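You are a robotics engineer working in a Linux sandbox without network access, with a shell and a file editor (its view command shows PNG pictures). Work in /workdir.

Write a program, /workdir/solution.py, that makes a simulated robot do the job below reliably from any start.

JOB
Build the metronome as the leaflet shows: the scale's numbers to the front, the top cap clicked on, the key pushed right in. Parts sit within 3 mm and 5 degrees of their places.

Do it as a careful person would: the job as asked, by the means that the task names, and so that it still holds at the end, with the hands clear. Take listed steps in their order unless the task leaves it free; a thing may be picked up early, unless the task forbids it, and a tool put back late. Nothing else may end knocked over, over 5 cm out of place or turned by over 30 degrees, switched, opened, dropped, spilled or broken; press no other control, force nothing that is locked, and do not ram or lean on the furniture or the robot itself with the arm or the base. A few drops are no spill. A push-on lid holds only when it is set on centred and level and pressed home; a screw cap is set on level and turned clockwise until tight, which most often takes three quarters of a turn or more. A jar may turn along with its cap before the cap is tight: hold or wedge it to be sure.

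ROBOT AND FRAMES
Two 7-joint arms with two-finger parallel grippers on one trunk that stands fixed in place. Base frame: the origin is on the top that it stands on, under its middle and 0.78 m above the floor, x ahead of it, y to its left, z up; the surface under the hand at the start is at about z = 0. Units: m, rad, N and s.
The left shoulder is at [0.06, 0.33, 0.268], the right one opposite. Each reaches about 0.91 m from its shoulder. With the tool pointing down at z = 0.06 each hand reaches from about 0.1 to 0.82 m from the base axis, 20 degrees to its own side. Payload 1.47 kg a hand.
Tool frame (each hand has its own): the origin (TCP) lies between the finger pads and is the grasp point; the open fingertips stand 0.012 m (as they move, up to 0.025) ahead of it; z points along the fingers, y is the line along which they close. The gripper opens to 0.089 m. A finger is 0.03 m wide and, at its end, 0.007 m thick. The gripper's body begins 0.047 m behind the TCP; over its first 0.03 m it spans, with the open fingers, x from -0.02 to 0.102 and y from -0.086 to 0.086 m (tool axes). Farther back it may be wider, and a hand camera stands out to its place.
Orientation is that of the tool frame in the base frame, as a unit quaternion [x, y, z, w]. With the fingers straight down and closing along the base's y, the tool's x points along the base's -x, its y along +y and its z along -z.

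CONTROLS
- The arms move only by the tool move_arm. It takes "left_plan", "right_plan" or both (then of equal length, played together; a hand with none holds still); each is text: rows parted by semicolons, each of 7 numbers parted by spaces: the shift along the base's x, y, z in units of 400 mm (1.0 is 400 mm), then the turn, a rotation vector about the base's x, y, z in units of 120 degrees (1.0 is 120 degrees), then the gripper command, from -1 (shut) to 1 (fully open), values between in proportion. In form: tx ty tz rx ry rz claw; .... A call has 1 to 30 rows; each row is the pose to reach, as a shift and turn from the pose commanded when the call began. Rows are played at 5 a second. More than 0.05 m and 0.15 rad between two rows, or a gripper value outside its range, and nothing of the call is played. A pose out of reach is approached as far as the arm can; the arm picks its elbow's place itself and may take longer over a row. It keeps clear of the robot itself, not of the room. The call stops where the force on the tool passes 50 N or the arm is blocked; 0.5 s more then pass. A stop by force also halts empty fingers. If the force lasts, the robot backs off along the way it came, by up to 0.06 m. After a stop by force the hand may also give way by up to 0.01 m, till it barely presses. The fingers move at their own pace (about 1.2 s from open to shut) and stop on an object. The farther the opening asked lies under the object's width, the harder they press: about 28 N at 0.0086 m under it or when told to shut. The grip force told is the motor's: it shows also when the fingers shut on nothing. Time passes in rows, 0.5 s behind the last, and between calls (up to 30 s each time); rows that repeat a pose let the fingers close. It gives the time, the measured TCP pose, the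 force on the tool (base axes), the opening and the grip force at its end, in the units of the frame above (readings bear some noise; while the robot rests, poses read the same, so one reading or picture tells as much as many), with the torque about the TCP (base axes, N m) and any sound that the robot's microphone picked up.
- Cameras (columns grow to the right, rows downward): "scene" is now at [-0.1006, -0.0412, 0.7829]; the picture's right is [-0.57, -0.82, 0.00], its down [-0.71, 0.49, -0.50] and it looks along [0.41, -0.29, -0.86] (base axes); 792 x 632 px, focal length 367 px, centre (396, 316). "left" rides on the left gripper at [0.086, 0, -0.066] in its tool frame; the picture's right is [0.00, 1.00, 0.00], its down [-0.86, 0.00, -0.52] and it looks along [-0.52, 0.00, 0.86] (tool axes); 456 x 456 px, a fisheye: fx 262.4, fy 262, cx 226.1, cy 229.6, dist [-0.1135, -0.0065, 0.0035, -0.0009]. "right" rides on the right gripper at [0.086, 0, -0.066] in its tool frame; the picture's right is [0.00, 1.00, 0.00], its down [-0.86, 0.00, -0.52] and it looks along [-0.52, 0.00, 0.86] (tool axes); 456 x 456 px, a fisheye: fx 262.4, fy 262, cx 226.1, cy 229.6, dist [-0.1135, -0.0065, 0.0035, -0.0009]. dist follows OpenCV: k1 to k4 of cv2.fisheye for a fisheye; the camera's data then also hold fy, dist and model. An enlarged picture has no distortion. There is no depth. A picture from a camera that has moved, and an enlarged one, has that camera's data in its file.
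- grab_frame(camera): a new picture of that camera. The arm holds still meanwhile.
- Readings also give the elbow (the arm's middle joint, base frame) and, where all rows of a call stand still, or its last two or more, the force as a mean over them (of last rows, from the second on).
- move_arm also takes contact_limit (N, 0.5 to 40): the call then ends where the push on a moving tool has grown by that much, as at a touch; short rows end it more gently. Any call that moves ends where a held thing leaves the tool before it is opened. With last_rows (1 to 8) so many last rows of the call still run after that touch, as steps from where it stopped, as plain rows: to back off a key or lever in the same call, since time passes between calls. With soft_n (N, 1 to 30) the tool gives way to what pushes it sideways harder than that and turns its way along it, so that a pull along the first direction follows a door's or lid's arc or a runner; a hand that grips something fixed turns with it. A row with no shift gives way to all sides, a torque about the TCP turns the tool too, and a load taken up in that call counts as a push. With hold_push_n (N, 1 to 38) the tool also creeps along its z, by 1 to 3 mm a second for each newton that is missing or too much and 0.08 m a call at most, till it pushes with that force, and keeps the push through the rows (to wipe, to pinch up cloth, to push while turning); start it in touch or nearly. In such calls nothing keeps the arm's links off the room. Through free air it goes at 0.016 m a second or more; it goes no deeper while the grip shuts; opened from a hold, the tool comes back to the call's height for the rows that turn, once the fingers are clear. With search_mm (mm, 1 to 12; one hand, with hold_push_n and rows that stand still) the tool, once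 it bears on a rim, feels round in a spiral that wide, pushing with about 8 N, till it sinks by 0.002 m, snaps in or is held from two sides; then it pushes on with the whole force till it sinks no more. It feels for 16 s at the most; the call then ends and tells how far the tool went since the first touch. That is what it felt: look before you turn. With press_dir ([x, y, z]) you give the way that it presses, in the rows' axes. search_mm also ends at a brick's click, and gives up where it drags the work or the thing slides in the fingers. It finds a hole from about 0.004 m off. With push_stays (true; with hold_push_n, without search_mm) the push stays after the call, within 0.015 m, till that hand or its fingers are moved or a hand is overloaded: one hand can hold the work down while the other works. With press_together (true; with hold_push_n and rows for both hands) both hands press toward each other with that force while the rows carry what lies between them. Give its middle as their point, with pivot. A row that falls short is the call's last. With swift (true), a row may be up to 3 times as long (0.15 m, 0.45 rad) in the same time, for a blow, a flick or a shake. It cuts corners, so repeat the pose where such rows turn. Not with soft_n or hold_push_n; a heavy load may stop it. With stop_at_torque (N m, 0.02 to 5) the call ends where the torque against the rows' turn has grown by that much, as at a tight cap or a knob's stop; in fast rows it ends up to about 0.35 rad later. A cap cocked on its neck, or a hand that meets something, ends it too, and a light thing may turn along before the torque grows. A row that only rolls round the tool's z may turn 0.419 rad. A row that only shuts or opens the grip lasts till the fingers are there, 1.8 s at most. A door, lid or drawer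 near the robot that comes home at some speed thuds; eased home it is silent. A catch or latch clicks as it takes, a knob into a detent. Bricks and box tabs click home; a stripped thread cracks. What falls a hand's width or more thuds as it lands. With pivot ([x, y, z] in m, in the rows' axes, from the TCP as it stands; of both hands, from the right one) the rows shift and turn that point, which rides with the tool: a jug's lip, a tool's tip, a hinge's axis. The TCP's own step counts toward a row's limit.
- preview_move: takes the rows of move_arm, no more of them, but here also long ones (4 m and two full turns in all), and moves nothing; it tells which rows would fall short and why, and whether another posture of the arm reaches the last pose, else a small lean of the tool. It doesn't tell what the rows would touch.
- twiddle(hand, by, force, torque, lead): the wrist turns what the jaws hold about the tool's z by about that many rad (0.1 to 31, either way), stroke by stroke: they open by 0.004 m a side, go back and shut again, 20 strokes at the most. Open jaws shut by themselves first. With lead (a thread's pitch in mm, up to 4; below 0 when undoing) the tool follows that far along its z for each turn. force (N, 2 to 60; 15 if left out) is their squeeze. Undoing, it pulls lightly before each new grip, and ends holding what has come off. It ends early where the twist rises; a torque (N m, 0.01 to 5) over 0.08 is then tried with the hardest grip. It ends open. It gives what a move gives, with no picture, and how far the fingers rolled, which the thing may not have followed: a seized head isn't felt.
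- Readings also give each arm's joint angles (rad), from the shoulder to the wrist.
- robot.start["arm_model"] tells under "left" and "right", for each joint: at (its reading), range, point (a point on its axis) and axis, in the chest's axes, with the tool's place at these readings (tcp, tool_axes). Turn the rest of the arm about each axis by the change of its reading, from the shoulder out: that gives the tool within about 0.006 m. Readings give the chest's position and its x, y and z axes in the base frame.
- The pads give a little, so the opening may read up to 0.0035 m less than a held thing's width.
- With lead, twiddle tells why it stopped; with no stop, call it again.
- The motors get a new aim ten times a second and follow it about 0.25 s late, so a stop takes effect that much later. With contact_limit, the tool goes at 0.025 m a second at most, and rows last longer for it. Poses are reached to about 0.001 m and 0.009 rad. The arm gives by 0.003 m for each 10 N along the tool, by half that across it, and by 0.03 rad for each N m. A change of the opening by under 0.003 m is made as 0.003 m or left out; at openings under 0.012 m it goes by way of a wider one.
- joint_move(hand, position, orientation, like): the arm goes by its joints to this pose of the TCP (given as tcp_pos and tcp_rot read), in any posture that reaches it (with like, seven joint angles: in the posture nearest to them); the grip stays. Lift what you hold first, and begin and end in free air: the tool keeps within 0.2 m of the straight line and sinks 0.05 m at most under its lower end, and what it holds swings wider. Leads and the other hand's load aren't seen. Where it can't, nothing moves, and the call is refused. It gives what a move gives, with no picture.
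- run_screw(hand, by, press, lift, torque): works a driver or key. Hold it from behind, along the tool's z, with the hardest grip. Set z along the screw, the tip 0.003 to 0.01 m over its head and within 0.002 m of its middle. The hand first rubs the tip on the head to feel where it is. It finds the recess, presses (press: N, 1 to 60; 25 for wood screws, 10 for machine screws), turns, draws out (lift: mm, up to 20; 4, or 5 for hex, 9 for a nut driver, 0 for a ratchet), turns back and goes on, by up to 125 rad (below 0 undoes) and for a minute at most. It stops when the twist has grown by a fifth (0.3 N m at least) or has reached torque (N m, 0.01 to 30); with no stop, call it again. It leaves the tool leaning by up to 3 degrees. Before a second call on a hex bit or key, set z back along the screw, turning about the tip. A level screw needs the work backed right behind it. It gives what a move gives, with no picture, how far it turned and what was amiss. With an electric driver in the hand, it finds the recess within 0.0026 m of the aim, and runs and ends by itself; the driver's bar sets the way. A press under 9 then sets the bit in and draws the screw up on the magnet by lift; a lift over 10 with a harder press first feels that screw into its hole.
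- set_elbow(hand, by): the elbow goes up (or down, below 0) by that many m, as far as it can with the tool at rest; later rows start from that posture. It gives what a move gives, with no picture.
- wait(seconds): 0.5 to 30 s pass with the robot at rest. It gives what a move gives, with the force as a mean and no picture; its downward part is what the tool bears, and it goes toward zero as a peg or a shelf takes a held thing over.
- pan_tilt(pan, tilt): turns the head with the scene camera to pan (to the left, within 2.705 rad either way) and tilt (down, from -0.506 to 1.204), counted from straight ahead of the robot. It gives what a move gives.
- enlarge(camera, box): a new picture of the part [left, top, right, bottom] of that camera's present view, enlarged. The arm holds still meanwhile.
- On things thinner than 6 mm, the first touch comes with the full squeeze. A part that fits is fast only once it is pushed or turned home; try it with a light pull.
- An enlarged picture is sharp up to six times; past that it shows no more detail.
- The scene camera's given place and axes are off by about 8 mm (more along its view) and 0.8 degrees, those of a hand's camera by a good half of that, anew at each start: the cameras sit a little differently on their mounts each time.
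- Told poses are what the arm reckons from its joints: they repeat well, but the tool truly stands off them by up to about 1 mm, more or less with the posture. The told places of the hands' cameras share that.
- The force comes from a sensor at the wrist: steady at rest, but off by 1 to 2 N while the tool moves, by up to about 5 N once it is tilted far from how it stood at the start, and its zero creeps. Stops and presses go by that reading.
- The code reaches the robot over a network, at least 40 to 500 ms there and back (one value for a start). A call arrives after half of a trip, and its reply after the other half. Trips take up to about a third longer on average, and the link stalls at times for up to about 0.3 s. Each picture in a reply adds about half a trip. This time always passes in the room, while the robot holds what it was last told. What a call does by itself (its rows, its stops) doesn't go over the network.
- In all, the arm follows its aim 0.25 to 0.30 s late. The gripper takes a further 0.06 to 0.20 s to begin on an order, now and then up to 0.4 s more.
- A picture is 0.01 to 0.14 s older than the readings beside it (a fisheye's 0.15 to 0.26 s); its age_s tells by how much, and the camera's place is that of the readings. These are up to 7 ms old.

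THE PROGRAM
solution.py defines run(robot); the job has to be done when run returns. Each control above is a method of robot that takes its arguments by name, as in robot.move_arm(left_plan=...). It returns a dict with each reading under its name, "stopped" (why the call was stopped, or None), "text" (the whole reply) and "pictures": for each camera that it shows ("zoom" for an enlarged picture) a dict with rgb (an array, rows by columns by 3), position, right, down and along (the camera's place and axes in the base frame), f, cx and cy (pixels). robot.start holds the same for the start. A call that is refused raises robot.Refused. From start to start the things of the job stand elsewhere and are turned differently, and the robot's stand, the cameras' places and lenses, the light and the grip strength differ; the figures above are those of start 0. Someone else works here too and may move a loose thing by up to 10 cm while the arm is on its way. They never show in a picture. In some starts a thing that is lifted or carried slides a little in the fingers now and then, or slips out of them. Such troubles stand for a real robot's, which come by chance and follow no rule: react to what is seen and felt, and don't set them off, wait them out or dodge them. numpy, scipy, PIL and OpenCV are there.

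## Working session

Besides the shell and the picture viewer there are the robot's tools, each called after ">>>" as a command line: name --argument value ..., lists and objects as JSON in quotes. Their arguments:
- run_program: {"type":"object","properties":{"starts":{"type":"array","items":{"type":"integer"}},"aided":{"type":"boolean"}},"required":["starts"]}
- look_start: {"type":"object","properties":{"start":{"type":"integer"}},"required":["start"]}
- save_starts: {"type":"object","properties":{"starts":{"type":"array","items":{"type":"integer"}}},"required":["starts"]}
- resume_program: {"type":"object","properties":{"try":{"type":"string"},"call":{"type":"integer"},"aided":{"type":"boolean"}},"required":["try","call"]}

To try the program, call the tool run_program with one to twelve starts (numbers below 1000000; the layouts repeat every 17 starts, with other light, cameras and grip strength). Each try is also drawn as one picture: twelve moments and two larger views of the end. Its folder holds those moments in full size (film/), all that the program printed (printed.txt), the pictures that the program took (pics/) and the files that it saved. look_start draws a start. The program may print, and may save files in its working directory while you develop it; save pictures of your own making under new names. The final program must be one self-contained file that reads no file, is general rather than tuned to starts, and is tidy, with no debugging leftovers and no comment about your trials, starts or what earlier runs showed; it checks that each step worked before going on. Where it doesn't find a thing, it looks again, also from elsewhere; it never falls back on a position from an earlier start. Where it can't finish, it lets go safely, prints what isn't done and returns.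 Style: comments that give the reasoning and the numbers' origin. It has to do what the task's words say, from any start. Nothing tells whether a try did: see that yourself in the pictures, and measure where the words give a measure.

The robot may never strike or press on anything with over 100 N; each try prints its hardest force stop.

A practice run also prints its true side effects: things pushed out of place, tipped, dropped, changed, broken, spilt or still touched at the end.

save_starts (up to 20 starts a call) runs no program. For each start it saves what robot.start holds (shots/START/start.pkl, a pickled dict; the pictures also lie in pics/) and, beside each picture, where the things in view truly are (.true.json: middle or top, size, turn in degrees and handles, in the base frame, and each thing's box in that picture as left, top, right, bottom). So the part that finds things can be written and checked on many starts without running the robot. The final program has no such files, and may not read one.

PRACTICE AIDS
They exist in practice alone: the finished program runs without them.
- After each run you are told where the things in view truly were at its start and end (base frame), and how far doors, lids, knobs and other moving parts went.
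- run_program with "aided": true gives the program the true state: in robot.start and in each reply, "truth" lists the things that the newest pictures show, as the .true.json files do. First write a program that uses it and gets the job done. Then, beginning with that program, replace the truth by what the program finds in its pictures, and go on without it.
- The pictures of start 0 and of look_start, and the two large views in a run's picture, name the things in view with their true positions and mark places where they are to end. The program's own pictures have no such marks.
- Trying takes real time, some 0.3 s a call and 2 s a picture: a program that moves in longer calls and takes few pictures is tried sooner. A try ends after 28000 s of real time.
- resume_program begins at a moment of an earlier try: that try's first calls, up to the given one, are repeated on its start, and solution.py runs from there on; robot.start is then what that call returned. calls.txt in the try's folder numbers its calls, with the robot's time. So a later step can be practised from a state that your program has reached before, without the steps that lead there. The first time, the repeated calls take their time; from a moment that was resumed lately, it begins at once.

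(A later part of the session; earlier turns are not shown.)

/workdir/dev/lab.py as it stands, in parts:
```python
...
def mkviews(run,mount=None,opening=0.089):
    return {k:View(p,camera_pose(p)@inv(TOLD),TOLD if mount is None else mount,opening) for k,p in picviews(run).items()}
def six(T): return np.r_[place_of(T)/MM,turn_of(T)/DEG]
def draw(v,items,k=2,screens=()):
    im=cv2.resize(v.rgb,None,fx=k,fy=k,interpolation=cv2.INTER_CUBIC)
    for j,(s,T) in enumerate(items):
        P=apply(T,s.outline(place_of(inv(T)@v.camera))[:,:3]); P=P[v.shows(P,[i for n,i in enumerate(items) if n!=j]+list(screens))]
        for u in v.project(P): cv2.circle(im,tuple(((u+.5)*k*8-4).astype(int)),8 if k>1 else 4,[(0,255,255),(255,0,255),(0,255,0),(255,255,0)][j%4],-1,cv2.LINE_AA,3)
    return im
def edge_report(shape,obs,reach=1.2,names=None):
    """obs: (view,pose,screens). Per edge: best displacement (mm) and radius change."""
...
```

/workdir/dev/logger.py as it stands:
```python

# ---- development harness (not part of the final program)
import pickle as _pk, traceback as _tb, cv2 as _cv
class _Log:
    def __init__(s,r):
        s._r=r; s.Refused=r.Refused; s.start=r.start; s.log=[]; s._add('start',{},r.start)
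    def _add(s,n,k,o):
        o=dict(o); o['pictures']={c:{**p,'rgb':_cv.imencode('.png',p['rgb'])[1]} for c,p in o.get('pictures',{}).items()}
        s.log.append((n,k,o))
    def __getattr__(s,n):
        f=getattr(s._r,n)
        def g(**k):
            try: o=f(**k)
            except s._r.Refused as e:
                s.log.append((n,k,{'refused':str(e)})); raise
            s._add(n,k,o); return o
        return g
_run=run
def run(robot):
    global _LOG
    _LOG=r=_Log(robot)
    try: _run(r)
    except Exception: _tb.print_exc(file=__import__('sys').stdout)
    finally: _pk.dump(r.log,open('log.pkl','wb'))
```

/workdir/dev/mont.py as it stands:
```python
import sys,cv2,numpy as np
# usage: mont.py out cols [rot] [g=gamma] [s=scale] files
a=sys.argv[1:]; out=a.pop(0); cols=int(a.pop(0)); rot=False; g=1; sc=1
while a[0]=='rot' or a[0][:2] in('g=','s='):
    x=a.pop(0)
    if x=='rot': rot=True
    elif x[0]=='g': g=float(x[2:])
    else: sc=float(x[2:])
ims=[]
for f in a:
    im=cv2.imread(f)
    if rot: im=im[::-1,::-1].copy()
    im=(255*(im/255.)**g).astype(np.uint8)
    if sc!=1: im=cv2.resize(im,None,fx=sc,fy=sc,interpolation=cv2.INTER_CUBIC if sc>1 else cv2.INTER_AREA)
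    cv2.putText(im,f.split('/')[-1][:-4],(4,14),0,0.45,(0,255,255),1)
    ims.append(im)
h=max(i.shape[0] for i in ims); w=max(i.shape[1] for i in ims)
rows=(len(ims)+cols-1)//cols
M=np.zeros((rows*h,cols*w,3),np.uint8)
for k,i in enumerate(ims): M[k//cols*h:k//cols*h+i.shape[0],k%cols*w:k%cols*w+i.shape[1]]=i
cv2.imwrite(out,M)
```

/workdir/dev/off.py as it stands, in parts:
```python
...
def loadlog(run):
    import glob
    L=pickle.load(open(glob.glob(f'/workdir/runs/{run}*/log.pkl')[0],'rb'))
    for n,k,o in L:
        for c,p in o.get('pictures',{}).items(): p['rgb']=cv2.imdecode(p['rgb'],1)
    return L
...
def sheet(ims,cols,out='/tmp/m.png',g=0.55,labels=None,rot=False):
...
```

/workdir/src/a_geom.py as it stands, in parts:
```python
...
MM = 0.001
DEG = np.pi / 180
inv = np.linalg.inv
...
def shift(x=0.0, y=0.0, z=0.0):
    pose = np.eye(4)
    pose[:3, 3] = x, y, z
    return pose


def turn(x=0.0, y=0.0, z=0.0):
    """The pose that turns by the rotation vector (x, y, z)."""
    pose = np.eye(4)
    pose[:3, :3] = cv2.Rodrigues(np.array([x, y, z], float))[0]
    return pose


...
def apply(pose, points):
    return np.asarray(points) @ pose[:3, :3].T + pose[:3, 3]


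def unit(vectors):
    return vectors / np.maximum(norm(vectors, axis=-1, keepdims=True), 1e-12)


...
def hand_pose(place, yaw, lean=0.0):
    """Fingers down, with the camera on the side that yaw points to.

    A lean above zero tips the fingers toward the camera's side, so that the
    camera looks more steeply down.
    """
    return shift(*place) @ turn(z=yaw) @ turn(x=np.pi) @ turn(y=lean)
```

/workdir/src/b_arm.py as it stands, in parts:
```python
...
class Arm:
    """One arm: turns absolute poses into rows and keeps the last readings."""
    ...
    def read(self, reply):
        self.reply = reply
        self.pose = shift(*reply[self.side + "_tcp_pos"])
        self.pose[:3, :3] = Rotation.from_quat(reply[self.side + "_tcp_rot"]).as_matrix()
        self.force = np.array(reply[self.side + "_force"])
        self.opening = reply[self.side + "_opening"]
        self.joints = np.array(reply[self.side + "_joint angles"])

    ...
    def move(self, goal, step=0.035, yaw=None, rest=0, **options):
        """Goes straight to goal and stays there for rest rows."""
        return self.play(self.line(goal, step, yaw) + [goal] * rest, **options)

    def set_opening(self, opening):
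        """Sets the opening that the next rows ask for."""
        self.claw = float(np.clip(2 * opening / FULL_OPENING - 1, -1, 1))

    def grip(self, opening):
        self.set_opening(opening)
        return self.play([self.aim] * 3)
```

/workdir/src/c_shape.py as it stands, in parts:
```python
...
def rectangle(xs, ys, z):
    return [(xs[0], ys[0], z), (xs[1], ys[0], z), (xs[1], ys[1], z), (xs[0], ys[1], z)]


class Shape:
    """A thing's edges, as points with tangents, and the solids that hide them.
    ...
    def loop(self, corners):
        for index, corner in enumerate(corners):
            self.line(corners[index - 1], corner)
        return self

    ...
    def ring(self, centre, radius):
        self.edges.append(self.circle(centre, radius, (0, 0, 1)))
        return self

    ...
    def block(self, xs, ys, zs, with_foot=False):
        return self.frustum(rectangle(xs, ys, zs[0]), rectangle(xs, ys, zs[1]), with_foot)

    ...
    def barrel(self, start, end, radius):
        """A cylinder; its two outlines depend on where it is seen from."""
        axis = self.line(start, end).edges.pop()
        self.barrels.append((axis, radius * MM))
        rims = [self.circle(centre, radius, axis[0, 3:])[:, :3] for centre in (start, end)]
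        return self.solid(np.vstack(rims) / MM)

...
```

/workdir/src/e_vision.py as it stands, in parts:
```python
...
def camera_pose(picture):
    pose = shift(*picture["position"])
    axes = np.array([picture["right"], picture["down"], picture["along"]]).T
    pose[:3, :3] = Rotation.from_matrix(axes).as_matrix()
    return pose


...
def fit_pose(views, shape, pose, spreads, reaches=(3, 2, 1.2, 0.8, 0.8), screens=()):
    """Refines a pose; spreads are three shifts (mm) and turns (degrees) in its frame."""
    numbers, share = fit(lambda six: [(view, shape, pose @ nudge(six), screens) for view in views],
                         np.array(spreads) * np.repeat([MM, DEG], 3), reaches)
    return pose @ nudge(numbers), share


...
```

View /tmp/m.png

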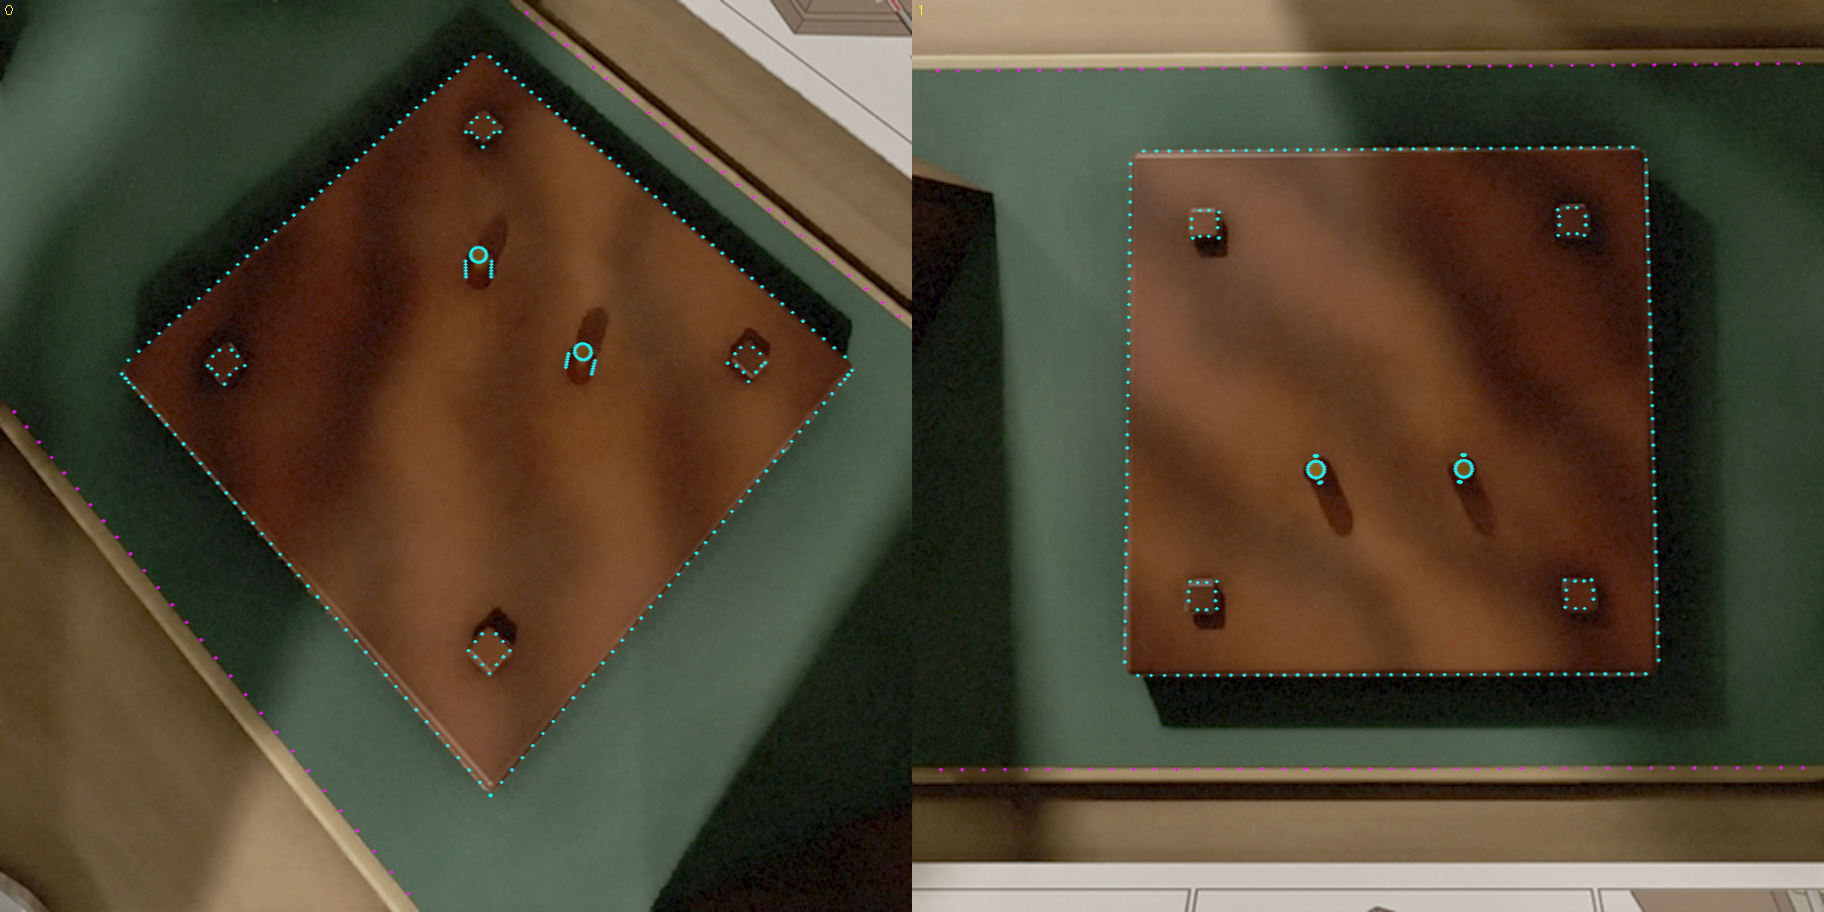

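```bash
cd /workdir; cat > /tmp/a.py <<'E'
exec(open('/workdir/dev/lab.py').read())
M=np.load('/workdir/dev/m0.npy'); V=mkviews('004',M); W=list(mkviews('005',M).values())
def study(name,shape,T,vs,sp=[2,2,1,.2,.2,2]):
    T,s=fit_pose(vs,shape,T,sp); print('==',name,six(T),'%.2f'%s); obs=[];sh=[]
    for v in vs:
        U,s=fit_pose([v],shape,T,[.5,.5,.5,.1,.1,.1],(1.2,.8,.8)); obs.append((v,U,[])); sh.append(s)
    print(np.array(sh)); edge_report(shape,obs); return obs
o=study('mov',MOVEMENT,shift(.211,-.015,.008)@turn(z=116*DEG),[V[i] for i in(18,21,25,28,31,35,38)])
o2=study('case',CASE,shift(.233,-.477,.008)@turn(z=65*DEG),[V[i] for i in(63,66,70,73)]+[W[i] for i in(1,2,11,12,13,15)])
o3=study('cap',CAP,shift(.31,-.601,.008)@turn(z=184*DEG),[V[i] for i in(80,85,91,96)]+[W[i] for i in(5,8)])
o4=study('key',KEY,shift(.211,-.601,.022),[V[i] for i in(79,84,90,95)]+[W[i] for i in(6,9)])
o5=study('weight',WEIGHT,shift(.221,-.147,.008),[W[i] for i in(23,31,39)])
o6=study('scale',SCALE,shift(.3065,-.1755,.008)@turn(y=1.7*DEG),[W[i] for i in(17,18,25,26,34)],[2,2,1,1,1,1])
o7=study('rod',ROD,shift(.3005,-.106,.008)@turn(-1.7*DEG,1*DEG),[W[i] for i in(17,20,21,25,28,29,36,37)],[2,2,1,1,1,1])
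sheet([draw(v,[(s,T)],1) for (v,T,_),s in [(o2[4],CASE),(o2[7],CASE),(o2[9],CASE),(o3[4],CAP)]],4,rot=True)
def hit(o,uv,axis,val,slope=0):
    v,T,_=o; C=inv(T)@v.camera; d=C[:3,:3]@np.r_[(455-np.array(uv)%456-v.centre)/v.focal,1]; c=C[:3,3]/MM
    t=(val+slope*c[2]-c[axis])/(d[axis]-slope*d[2]); return c+t*d
for uv in [(162,330),(316,330),(196,70),(277,70)]: print('window',hit(o2[4],uv,0,-54,16.5/184))
for uv in [(598,232),(836,231)]: print('window',hit(o2[5],uv,0,-54,16.5/184))
for uv in [(1117,637),(1184,637),(1117,673),(1184,673)]: print('keyhole',hit(o2[7],uv,1,-54,30/184))
for uv in [(1119,145),(1218,145),(1139,207),(1200,207),(1143,188)]: print('knob',hit(o3[4],uv,0,0))
for uv in [(1020,317),(1301,327)]: print('plug',hit(o3[4],uv,2,0))
E
python3 /tmp/a.py
```

```text
== mov [210.34 -15.34   8.16   0.06   0.11 116.37] 0.62
[0.71 0.68 0.68 0.65 0.73 0.71 0.74]
2 line [26. 24.  6.] z [ 0.02 -0.11  0.    0.  ] n10 mad 0.10
4 line [-26.  -0.  12.] y [-0.11 -0.   -0.14  0.  ] n81 mad 0.05
5 line [  0. -24.  12.] x [ 0.   -0.08 -0.1   0.  ] n86 mad 0.07
6 line [26.  0. 12.] y [ 0.06 -0.   -0.04  0.  ] n112 mad 0.04
7 line [ 0. 24. 12.] x [ 0.    0.13 -0.02  0.  ] n77 mad 0.11
8 line [-10. -24.  19.] z [ 0.02  0.18 -0.    0.  ] n10 mad 0.07
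9 line [  6. -24.  19.] z [-0.09  0.19 -0.    0.  ] n10 mad 0.05
10 line [ 6. 24. 19.] z [ 0.17 -0.26  0.    0.  ] n10 mad 0.12
12 line [-10.  -0.  26.] y [ 0.02  0.   -0.16  0.  ] n46 mad 0.17
13 line [ -2. -24.  26.] x [-0.   -0.08  0.04  0.  ] n35 mad 0.06
14 line [ 6.  0. 26.] y [-0.08  0.   -0.05  0.  ] n50 mad 0.14
15 line [-2. 24. 26.] x [0.   0.01 0.1  0.  ] n35 mad 0.09
16 line [-10. -13.  32.] z [0.07 0.12 0.   0.  ] n12 mad 0.08
17 line [  6. -13.  32.] z [-0.11  0.01  0.    0.  ] n14 mad 0.11
18 line [ 6. 13. 32.] z [-0.05 -0.14  0.    0.  ] n11 mad 0.08
19 line [-10.  13.  32.] z [ 0.08 -0.21  0.    0.  ] n10 mad 0.21
20 line [-10.   0.  38.] y [ 0.04  0.   -0.06  0.  ] n58 mad 0.05
21 line [ -2. -13.  38.] x [ 0.   -0.01 -0.04  0.  ] n26 mad 0.05
22 line [ 6.  0. 38.] y [-0.07  0.   -0.2   0.  ] n46 mad 0.14
23 line [-2. 13. 38.] x [-0.   -0.02 -0.02  0.  ] n28 mad 0.17
24 line [-4.4  0.  38. ] y [ 0.03 -0.    0.12  0.  ] n40 mad 0.03
26 line [ 0.4  0.  38. ] y [-0.02  0.    0.02  0.  ] n40 mad 0.03
28 ring [ 16. -16.  12.] r3.5 [ 0.07 -0.01 -0.08  0.08] n68 mad 0.08
29 ring [16. 16. 12.] r3.5 [0.09 0.21 0.04 0.1 ] n66 mad 0.09
30 ring [-18.  -0.  38.] r7.0 [-0.04  0.07 -0.25 -0.94] n94 mad 0.07
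31 ring [-18.  -0.  37.] r2.9 [-0.09  0.11  0.41 -0.26] n77 mad 0.07
32 barrel [-18.    0.   24.5] z [ 0.4   0.15 -0.   -0.63] n49 mad 0.38
== case [ 232.22 -477.72    7.42   -0.19    0.27   65.42] 0.73
[0.79 0.8  0.74 0.73 0.77 0.73 0.75 0.73 0.86 0.82]
0 line [-45.8 -39.   92. ] z [-0.01  0.05 -0.01  0.  ] n103 mad 0.06
1 line [ 32.8 -39.   92. ] z [-0.03 -0.08  0.01  0.  ] n51 mad 0.10
2 line [32.8 39.  92. ] z [ 0.04 -0.02  0.01  0.  ] n88 mad 0.04
3 line [-45.8  39.   92. ] z [-0.08 -0.    0.01  0.  ] n68 mad 0.13
4 line [-54.   0.   0.] y [-0.08  0.    0.33  0.  ] n12 mad 0.11
5 line [  0. -54.   0.] x [-0.   -0.    0.05  0.  ] n22 mad 0.17
6 line [54.  0.  0.] y [-0.02 -0.    0.    0.  ] n12 mad 0.16
7 line [ 0. 54.  0.] x [0.   0.06 0.08 0.  ] n20 mad 0.15
8 line [-37.5  -0.  184. ] y [ 0.24 -0.    0.46  0.  ] n45 mad 0.08
9 line [-13. -24. 184.] x [0.   0.01 0.04 0.  ] n42 mad 0.09
10 line [ 11.5   0.  184. ] y [-0.18 -0.    0.15  0.  ] n39 mad 0.24
11 line [-13.  24. 184.] x [ 0.    0.12 -0.28  0.  ] n40 mad 0.07
12 line [-31.5   0.  184. ] y [ 0.37  0.   -0.08  0.  ] n14 mad 0.39
13 line [-13.  -18.5 184. ] x [-0.    0.34 -0.08  0.  ] n31 mad 0.12
14 line [  5.5  -0.  184. ] y [-0.15 -0.    0.24  0.  ] n31 mad 0.13
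15 line [-13.   18.5 184. ] x [ 0.   -0.2  -0.02  0.  ] n32 mad 0.08
== cap [ 310.16 -601.05    7.79   -0.09   -0.12 -175.69] 0.65
[0.62 0.77 0.63 0.7  0.62 0.65]
4 line [-26.5   0.    4. ] y [-0.07 -0.   -0.    0.  ] n14 mad 0.04
5 line [ -0. -26.   4.] x [-0.    0.47  0.05  0.  ] n10 mad 0.07
6 line [26.5  0.   4. ] y [-0.22  0.   -0.53  0.  ] n60 mad 0.06
7 line [ 0. 26.  4.] x [-0.   -0.15 -0.06  0.  ] n57 mad 0.08
8 line [-26.5   0.   10. ] y [ 0.16 -0.    0.08  0.  ] n81 mad 0.16
9 line [ -0. -26.  10.] x [-0.    0.52  0.6   0.  ] n82 mad 0.11
10 line [26.5  0.  10. ] y [ 0.01 -0.    0.06  0.  ] n90 mad 0.10
11 line [ 0. 26. 10.] x [-0.   -0.05 -0.13  0.  ] n92 mad 0.09
12 ring [ 0. -0. 24.] r8.0 [-0.3   0.04  0.69  0.35] n72 mad 0.27
== key [ 211.4  -600.76   22.2     0.03    0.05    0.15] 0.54
[0.63 0.64 0.64 0.54 0.57 0.45]
0 line [ -2. -36.   0.] z [ 0.3  -0.06 -0.    0.  ] n23 mad 0.59
1 line [  2. -36.   0.] z [-0.02 -0.11 -0.    0.  ] n24 mad 0.15
2 line [  2. -19.   0.] z [-0.32  0.26  0.    0.  ] n14 mad 0.20
6 line [  2.  -27.5 -12. ] y [-0.27 -0.   -0.01  0.  ] n9 mad 0.20
8 line [ -2.  -27.5  12. ] y [ 0.48  0.   -0.49  0.  ] n24 mad 0.11
10 line [  2.  -27.5  12. ] y [-0.14  0.   -0.13  0.  ] n21 mad 0.28
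13 barrel [0.  7.5 0. ] y [-0.02  0.   -0.02 -0.04] n146 mad 0.20
== weight [ 220.2  -148.17    6.9     0.     -0.     -0.08] 0.59
[0.66 0.73 0.  ]
0 ring [ 0. -0. 16.] r10.5 [-0.02 -0.   -0.14 -0.03] n49 mad 0.03
1 ring [ 0. -0. 16.] r3.3 [-0.17 -0.05 -0.23 -0.44] n25 mad 0.09
2 ring [ 0. -0.  0.] r10.5 [-0.06  0.14  0.07 -0.17] n10 mad 0.13
3 barrel [0. 0. 8.] z [ 0.18  0.05 -0.    0.08] n13 mad 0.10
== scale [ 305.85 -176.38    7.36   -0.32    1.64   -0.04] 0.71
[0.68 0.83 0.72 0.74 0.54]
0 line [-2. -9. 75.] z [-1.04  0.17  0.    0.  ] n60 mad 0.15
1 line [ 2. -9. 75.] z [-0.  0.  0.  0.] n38 mad 0.06
2 line [ 2.  9. 75.] z [-0.39 -0.06 -0.    0.  ] n46 mad 0.08
3 line [-2.  9. 75.] z [-0.03  0.05  0.    0.  ] n87 mad 0.06
8 line [ -2.   0. 150.] y [-0.33 -0.    0.3   0.  ] n14 mad 0.18
10 line [  2.   0. 150.] y [-0.02 -0.   -0.53  0.  ] n15 mad 0.03
== rod [ 300.78 -106.25    8.31   -1.77    0.64    0.01] 0.50
[0.43 0.39 0.62 0.41 0.59 0.63 0.64 0.53]
0 ring [-0. -0. 87.] r5.0 [-0.11 -0.05  0.09  0.05] n47 mad 0.05
1 ring [-0. -0. 83.] r5.0 [-0.07 -0.03  0.36  0.01] n22 mad 0.09
2 ring [ -0.  -0. 155.] r1.3 [ 0.09 -0.28 -0.68 -0.61] n11 mad 0.41
3 barrel [ 0.   0.  77.5] z [ 0.02 -0.01  0.   -0.29] n298 mad 0.13
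window [-50.73  42.09  36.49]
window [-50.78 -42.47  35.93]
window [-38.19  19.57 176.36]
window [-38.22 -18.88 175.97]
window [-38.19  18.68 176.28]
window [-38.21 -19.3  176.07]
keyhole [-10.84 -49.07  30.25]
keyhole [  3.07 -49.09  30.12]
keyhole [-11.1  -51.39  16.  ]
keyhole [  3.25 -51.41  15.87]
knob [ 0.   -9.21 22.46]
knob [ 0.    9.06 23.29]
knob [ 0.   -5.62  9.51]
knob [ 0.    5.93 10.13]
knob [ 0.   -4.82 13.64]
plug [ 23.64 -23.96   0.  ]
plug [21.77 24.7   0.  ]
```

View /tmp/m.png

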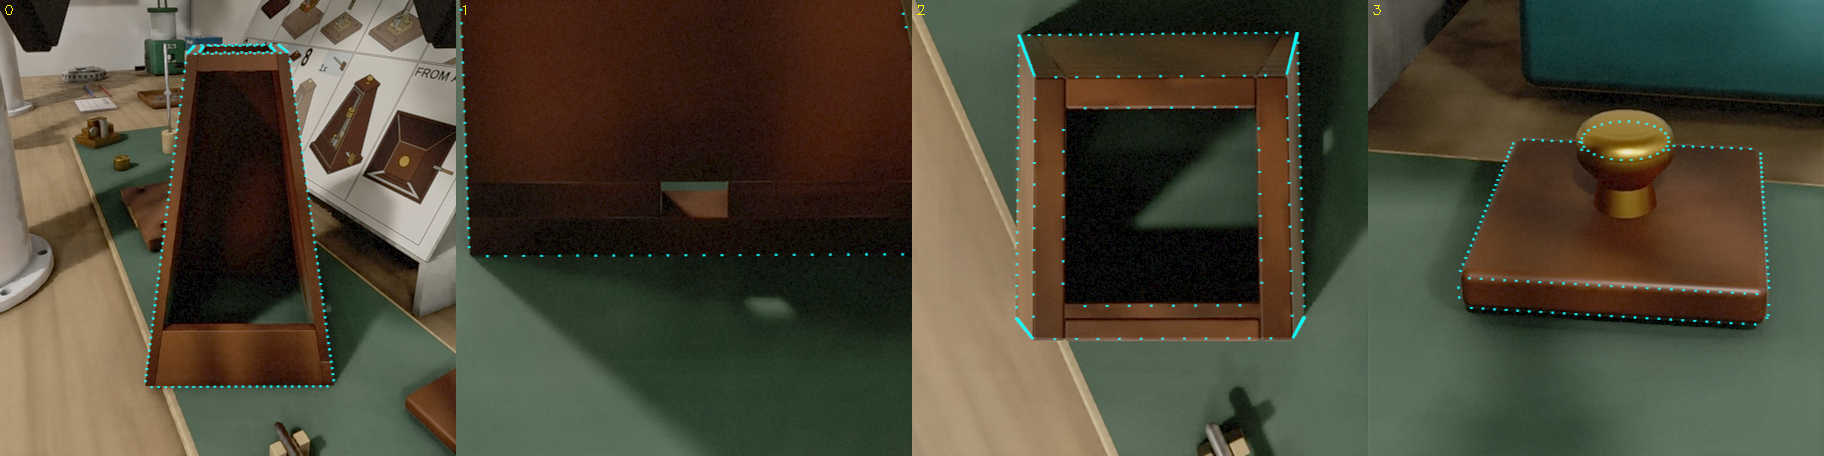

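```bash
cd /workdir; cat > dev/e5.py <<'E'
def run(robot):
    np.set_printoptions(precision=2,suppress=True,linewidth=150)
    a=Arm(robot,'right'); l=Arm(robot,'left')
    def go(a,p,yaw,lean=0,**k):
        s=a.move(hand_pose(p,yaw*DEG,lean*DEG),yaw=yaw*DEG,**k)
        if s: print('STOP',s,p)
    def lz(P,h):
        v=apply(inv(l.aim),P)-[0.086,0,-0.066]; z=v@[-.517,0,.856]; w=229.6+262*np.arctan2(v@[-.856,0,-.517],z); u=226+262*np.arctan2(v[1],z)
        robot.enlarge(camera='left',box=[int(u-h),int(w-h),int(u+h),int(w+h)])
    go(l,[0.22,0.05,0.45],-180); go(l,[0.25,0.33,0.45],-180); go(l,[0.25,0.33,0.45],90)
    go(l,[0.2,0.1,0.33],90,-55)
    go(a,[0.2,-0.65,0.3],-86)
    a.set_opening(0.075); go(a,[0.31,-0.601,0.12],-86); go(a,[0.31,-0.601,0.036],-86); a.grip(0); print(a.opening)
    go(a,[0.31,-0.601,0.28],-86); go(a,[0.24,-0.12,0.28],-86); 
    go(l,[0.2,0.0,0.30],90,-58,rest=3); lz(apply(a.aim,[0,0,0.02]),55)
    robot.enlarge(camera='left',box=[76,150,376,450])
    go(a,[0.24,-0.12,0.28],-165,rest=3); lz(apply(a.aim,[0,0,0.02]),55)
    robot.enlarge(camera='left',box=[76,150,376,450])
    go(a,[0.22,-0.10,0.30],-90,-55,rest=3); lz(apply(a.aim,[0,0,0.02]),65)
    go(a,[0.24,-0.12,0.28],-86); go(l,[0.2,0.15,0.33],90,-55)
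    go(a,[0.31,-0.601,0.28],-86); go(a,[0.31,-0.601,0.037],-86); a.grip(0.075); go(a,[0.31,-0.601,0.28],-86)
    a.set_opening(0.045); go(a,[0.211,-0.1,0.22],-64); go(a,[0.211,-0.017,0.15],-64); go(a,[0.211,-0.017,0.061],-64); a.grip(0); print(a.opening)
    go(a,[0.211,-0.017,0.22],-64); go(a,[0.24,-0.12,0.27],-64); go(a,[0.24,-0.12,0.27],10); go(l,[0.2,0.0,0.30],90,-58,rest=3); lz(apply(a.aim,[0,0,0.03]),50)
    go(a,[0.24,-0.12,0.27],-168,rest=3); lz(apply(a.aim,[0,0,0.03]),50)
    robot.enlarge(camera='left',box=[76,150,376,450])
    go(l,[0.2,0.25,0.36],90,-58,rest=3);robot.enlarge(camera='left',box=[106,110,406,410])
E
cat src/a_geom.py src/b_arm.py dev/e5.py dev/logger.py > solution.py
```

```text
(no output)
```

>>> run_program --starts '[0]'

```text
start 0: the program ran to its end; ended at 78 s after 40 calls; force stops 0; side effects: met movement is still touched; picture: runs/007_start0/film.png
truly, at the start (base frame, m): clockwork movement middle [0.211, -0.015, 0.028], turned 26.0 degrees; tempo scale middle [0.309, -0.175, 0.083], turned -90.0 degrees; pendulum rod middle [0.302, -0.103, 0.086], turned -90.0 degrees; sliding weight middle [0.221, -0.147, 0.016], turned 131.0 degrees; pyramid case middle [0.233, -0.477, 0.1], turned -25.0 degrees; winding key middle [0.211, -0.601, 0.022], turned -90.0 degrees; top cap middle [0.31, -0.601, 0.022], turned 94.0 degrees; battery tester middle [0.592, 0.07, 0.563], turned 7.0 degrees; mug middle [0.588, -0.119, 0.588], turned -95.0 degrees; desk calculator seven button middle [0.541, -0.261, 0.561], slid to -0.0 (shut 0.0, open 0.003); desk calculator eight button middle [0.566, -0.258, 0.561], slid to -0.0 (shut 0.0, open 0.003); desk calculator four button middle [0.544, -0.287, 0.561],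 slid to -0.0 (shut 0.0, open 0.003); silver bangle middle [0.28, -0.82, 0.006], turned 0.0 degrees; desk calculator middle [0.582, -0.275, 0.549], turned 7.0 degrees; bench lamp middle [0.501, 0.01, 0.228], turned -90.0 degrees; ultrasonic cleaner start button middle [0.407, -0.72, 0.048], slid to -0.0 (shut 0.0, open 0.003)
truly, at the end (base frame, m): clockwork movement middle [0.243, -0.119, 0.237], turned -78.0 degrees; tempo scale middle [0.309, -0.175, 0.083], turned -90.0 degrees; pendulum rod middle [0.302, -0.103, 0.086], turned -90.0 degrees; sliding weight middle [0.221, -0.147, 0.016], turned 131.0 degrees; pyramid case middle [0.137, -0.587, 0.054], turned -25.0 degrees; top cap middle [0.272, -0.206, 0.028], turned -37.0 degrees; metronome plinth middle [0.259, -0.31, 0.023], turned -90.0 degrees; leaflet middle [0.45, -0.31, 0.154], turned -90.0 degrees; project board middle [0.259, -0.31, 0.019], turned -90.0 degrees; rent receipt book middle [0.25, 0.3, 0.003], turned -90.0 degrees; bench lamp middle [0.501, 0.01, 0.228], turned -90.0 degrees; coin middle [0.374, 0.253, 0.005], turned -54.0 degrees; coin middle [0.388, 0.223, 0.005], turned -71.0 degrees; coin middle [0.399, 0.248, 0.005], turned -162.0 degrees; coin middle [0.402, 0.275, 0.005], turned -100.0 degrees; coin middle [0.398, 0.301, 0.005], turned 142.0 degrees
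truly, parts that move: desk calculator seven button slides from 0 (shut) to 3 (open) mm: -0 at the start, -0 to -0 on the way, -0 at the end; desk calculator eight button slides from 0 (shut) to 3 (open) mm: -0 at the start, -0 to -0 on the way, -0 at the end; desk calculator four button slides from 0 (shut) to 3 (open) mm: -0 at the start, -0 to -0 on the way, -0 at the end; ultrasonic cleaner start button slides from 0 (shut) to 3 (open) mm: -0 at the start, -0 to -0 on the way, -0 at the end; ultrasonic cleaner lid turns from 0 (shut) to 100 (open) degrees: -0 at the start, -0 to -0 on the way, -0 at the end; bench lamp switch slides from 0 (shut) to 2 (open) mm: -0 at the start, -0 to -0 on the way, -0 at the end
0.0526
STOP stopped in row 4 (right hand): the held thing left the tool; the commanded pose is now the measured one [0.31, -0.601, 0.28]
0.0261
```

```bash
cd /workdir; python3 dev/mont.py /tmp/m.png 4 rot g=0.5 $(ls runs/007_start0/pics/*zoom.png | sed 2d); python3 - <<'E'
import sys; sys.path.insert(0,'/workdir/dev')
from off import *
for i,(n,k,o) in enumerate(loadlog('007')):
    if 'right_plan' in k: print(i,o['t'],o['right_tcp_pos'],o['right_opening'],o['right_grip_force'],o['right_force'],[l for l in o['text'].split('\n') if 'sound' in l or 'hear' in l])
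E
```

```text
6 17.6 [0.2002, -0.6501, 0.2998] 0.0889 0.0 [0.0, 0.2, -0.7] []
7 19.7 [0.3104, -0.6009, 0.1196] 0.0749 0.2 [-0.1, -0.4, -0.8] []
8 21.0 [0.3102, -0.6008, 0.0359] 0.0749 0.0 [-0.1, -0.1, -0.6] []
9 22.8 [0.3104, -0.6005, 0.0359] 0.0526 27.4 [-0.2, -0.2, -0.1] []
10 24.8 [0.3095, -0.6006, 0.2799] 0.0526 26.9 [0.1, -0.3, -1.4] []
11 28.2 [0.2398, -0.12, 0.2793] 0.0526 27.4 [0.1, -0.5, -0.3] []
15 33.5 [0.2403, -0.12, 0.2797] 0.0526 27.5 [0.1, -0.3, -0.3] []
18 38.3 [0.2205, -0.1004, 0.3002] 0.0526 26.8 [-0.1, -0.2, -0.5] []
20 40.6 [0.2401, -0.12, 0.2798] 0.0526 27.3 [0.1, -0.1, -0.6] []
22 43.6 [0.2574, -0.2396, 0.2803] 0.0207 1.3 [0.0, 0.0, 0.0] ['heard: thud']
23 47.6 [0.3105, -0.6, 0.0374] 0.0 22.9 [0.1, -0.3, -0.3] []
24 50.7 [0.31, -0.6005, 0.0373] 0.0753 0.1 [0.2, -0.6, -0.4] []
25 52.7 [0.3095, -0.6007, 0.2803] 0.0753 0.0 [0.1, -0.3, -0.3] []
26 56.4 [0.2105, -0.1001, 0.2192] 0.0452 0.1 [-0.4, -0.5, -0.2] []
27 57.8 [0.2109, -0.0167, 0.1495] 0.0452 0.0 [0.0, -0.4, 0.2] []
28 59.0 [0.2102, -0.0176, 0.0604] 0.0452 0.1 [0.2, -0.3, -0.2] []
29 60.8 [0.2107, -0.0173, 0.0606] 0.0261 27.9 [1.0, 0.4, 0.4] []
30 62.5 [0.2111, -0.0173, 0.2202] 0.0261 27.7 [0.4, -0.1, -1.7] []
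31 63.9 [0.2398, -0.1201, 0.2697] 0.0261 28.1 [0.4, -0.1, -1.9] []
32 66.5 [0.2396, -0.1198, 0.2695] 0.0261 27.6 [0.1, -0.3, -1.4] []
35 73.6 [0.2401, -0.1198, 0.27] 0.0261 28.2 [0.2, -0.2, -1.9] []
36 75.2 [0.2402, -0.1198, 0.2695] 0.0261 27.9 [0.1, -0.4, -1.7] []
```

View /tmp/m.png

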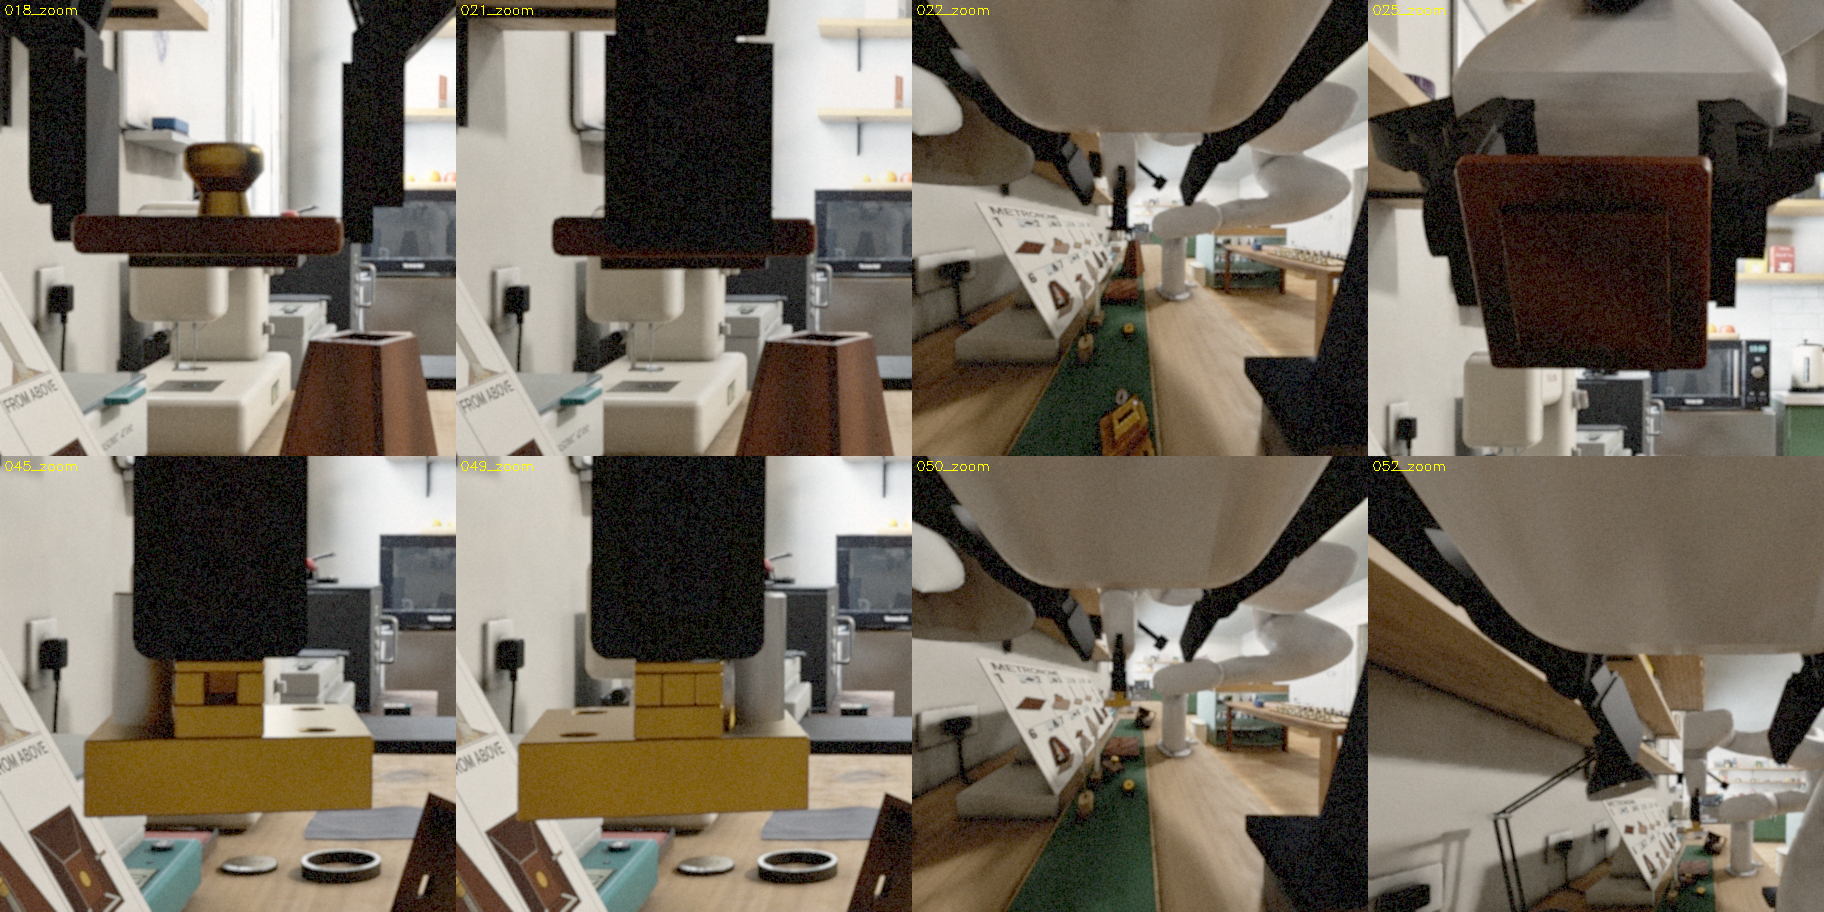

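```bash
cd /workdir; cat > /tmp/a.py <<'E'
exec(open('/workdir/dev/lab.py').read())
M=np.load('/workdir/dev/m0.npy'); W=list(mkviews('005',M).values()); L=mkviews('007'); V=mkviews('004',M); U=mkviews('003',M)
def ray(v,uv):
    C=v.camera; return C[:3,3],unit(C[:3,:3]@np.r_[(455-np.array(uv)%456-v.centre)/v.focal,1])
def hit(v,uv,axis,val):
    c,d=ray(v,uv); return (c+(val-c[axis])/d[axis]*d)*1000
def tri(*obs):
    A=0;b=0
    for v,uv in obs: c,d=ray(v,uv); Q=np.eye(3)-np.outer(d,d); A=A+Q;b=b+Q@c
    return np.linalg.solve(A,b)*1000
for uv in[(1652,780),(1585,797),(1593,760),(1497,818)]: print('lamp',hit(L[52],uv,1,0.01))
print('leaflet BL',tri((W[25],(1566,623)),(U[13],(241,586))),tri((W[17],(299,189)),(U[13],(241,586))))
print('leaflet BR',tri((U[8],(723,305)),(U[20],(1121,586))), 'cell corner',tri((U[8],(726,153)),(V[12],(1231,926))))
print('cleaner foot',hit(U[20],(1165,577),2,0),hit(U[8],(735,293),2,0))
B=shift(.259,-.31,.008)
H=Shape().block((35.5,58.5),(119,151),(0,18)); H.loop(rectangle((44.5,49.5),(125.5,144.5),18))
T,s=fit_pose([W[i] for i in(17,19,25,27,35)],H,B,[2,2,1,.1,.1,.1]); print(six(T),s); edge_report(H,[(W[i],T,[]) for i in(17,19,25,27,35)])
H=Shape().ring((41,204,32),10).barrel((41,204,0),(41,204,32),10).ring((41,204,0),10).ring((41,204,32),3)
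T,s=fit_pose([W[i] for i in(17,22,25,30,38)],H,B,[2,2,1,.1,.1,.1]); print(six(T),s); edge_report(H,[(W[i],T,[]) for i in(17,22,25,30,38)])
for i,uv in((37,(1629,795)),(94,(1688,520)),(94,(1644,890))): print('mat corner',hit(V[i],uv,2,.008)-[259,-310,8])
d=pickle.load(open('/workdir/shots/0/start.pkl','rb'))['pictures']['left']
for uv in[(163,180),(332,185),(245,107),(260,370)]:
    q=cv2.fisheye.undistortPoints(np.array([[uv]],float),np.array([[262.4,0,226.1],[0,262,229.6],[0,0,1]]),d['dist'])[0,0]; r=camera_pose(d)[:3,:3]@[*q,1]
    print(uv,[(d['position']+r*(z-d['position'][2])/r[2])*1000 for z in(.3,.33,.43)])
E
python3 /tmp/a.py
```

```text
lamp [322.65  10.   352.14]
lamp [467.7   10.   315.02]
lamp [449.9   10.   394.82]
lamp [659.43  10.   268.83]
leaflet BL [ 345.62 -104.34   58.98] [ 351.51 -103.29   50.29]
leaflet BR [ 350.59 -518.99   50.14] cell corner [ 164.22 -283.88  384.51]
cleaner foot [ 388.34 -568.26    0.  ] [ 390.61 -572.72    0.  ]
[ 259.28 -311.29    8.84    0.02   -0.01    0.  ] 0.5436218968682329
0 line [ 35.5 119.    9. ] z [ 0.25 -0.13 -0.    0.  ] n13 mad 0.04
2 line [ 58.5 151.    9. ] z [-0.17  0.05  0.    0.  ] n9 mad 0.27
4 line [ 35.5 135.   18. ] y [ 0.08  0.   -0.55  0.  ] n27 mad 0.05
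5 line [ 47. 119.  18.] x [0.   0.08 1.   0.  ] n15 mad 0.11
6 line [ 58.5 135.   18. ] y [-0.65 -0.   -0.68  0.  ] n23 mad 0.08
7 line [ 47. 151.  18.] x [-0.    0.02  0.88  0.  ] n18 mad 0.15
8 line [ 44.5 135.   18. ] y [ 0.42 -0.    0.13  0.  ] n18 mad 0.35
10 line [ 49.5 135.   18. ] y [ 0.25 -0.   -0.08  0.  ] n8 mad 0.33
[ 257.88 -310.33    6.71   -0.04    0.01    0.01] 0.36265965412298073
0 ring [ 41. 204.  32.] r10.0 [ 0.25 -0.06 -0.42  0.61] n33 mad 0.55
1 ring [ 41. 204.   0.] r10.0 [ 0.09  0.05 -0.19  0.08] n29 mad 0.38
2 ring [ 41. 204.  32.] r3.0 [ 0.51 -0.24  0.    0.26] n16 mad 0.35
3 barrel [ 41. 204.  16.] z [-0.2   1.21  0.   -0.17] n38 mad 0.42
mat corner [-85.34 346.19   0.  ]
mat corner [  82.69 -347.9     0.  ]
mat corner [ -83.69 -347.12    0.  ]
(163, 180) [array([379.22, -59.48, 300.  ]), array([368.31, -51.59, 330.  ]), array([331.97, -25.29, 430.  ])]
(332, 185) [array([381.82,  90.1 , 300.  ]), array([370.53,  76.16, 330.  ]), array([332.93,  29.71, 430.  ])]
(245, 107) [array([317.32,   9.21, 300.  ]), array([315.45,   7.08, 330.  ]), array([309.21,  -0.03, 430.  ])]
(260, 370) [array([712.69,  52.56, 300.  ]), array([653.13,  44.1 , 330.  ]), array([454.59,  15.91, 430.  ])]
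```

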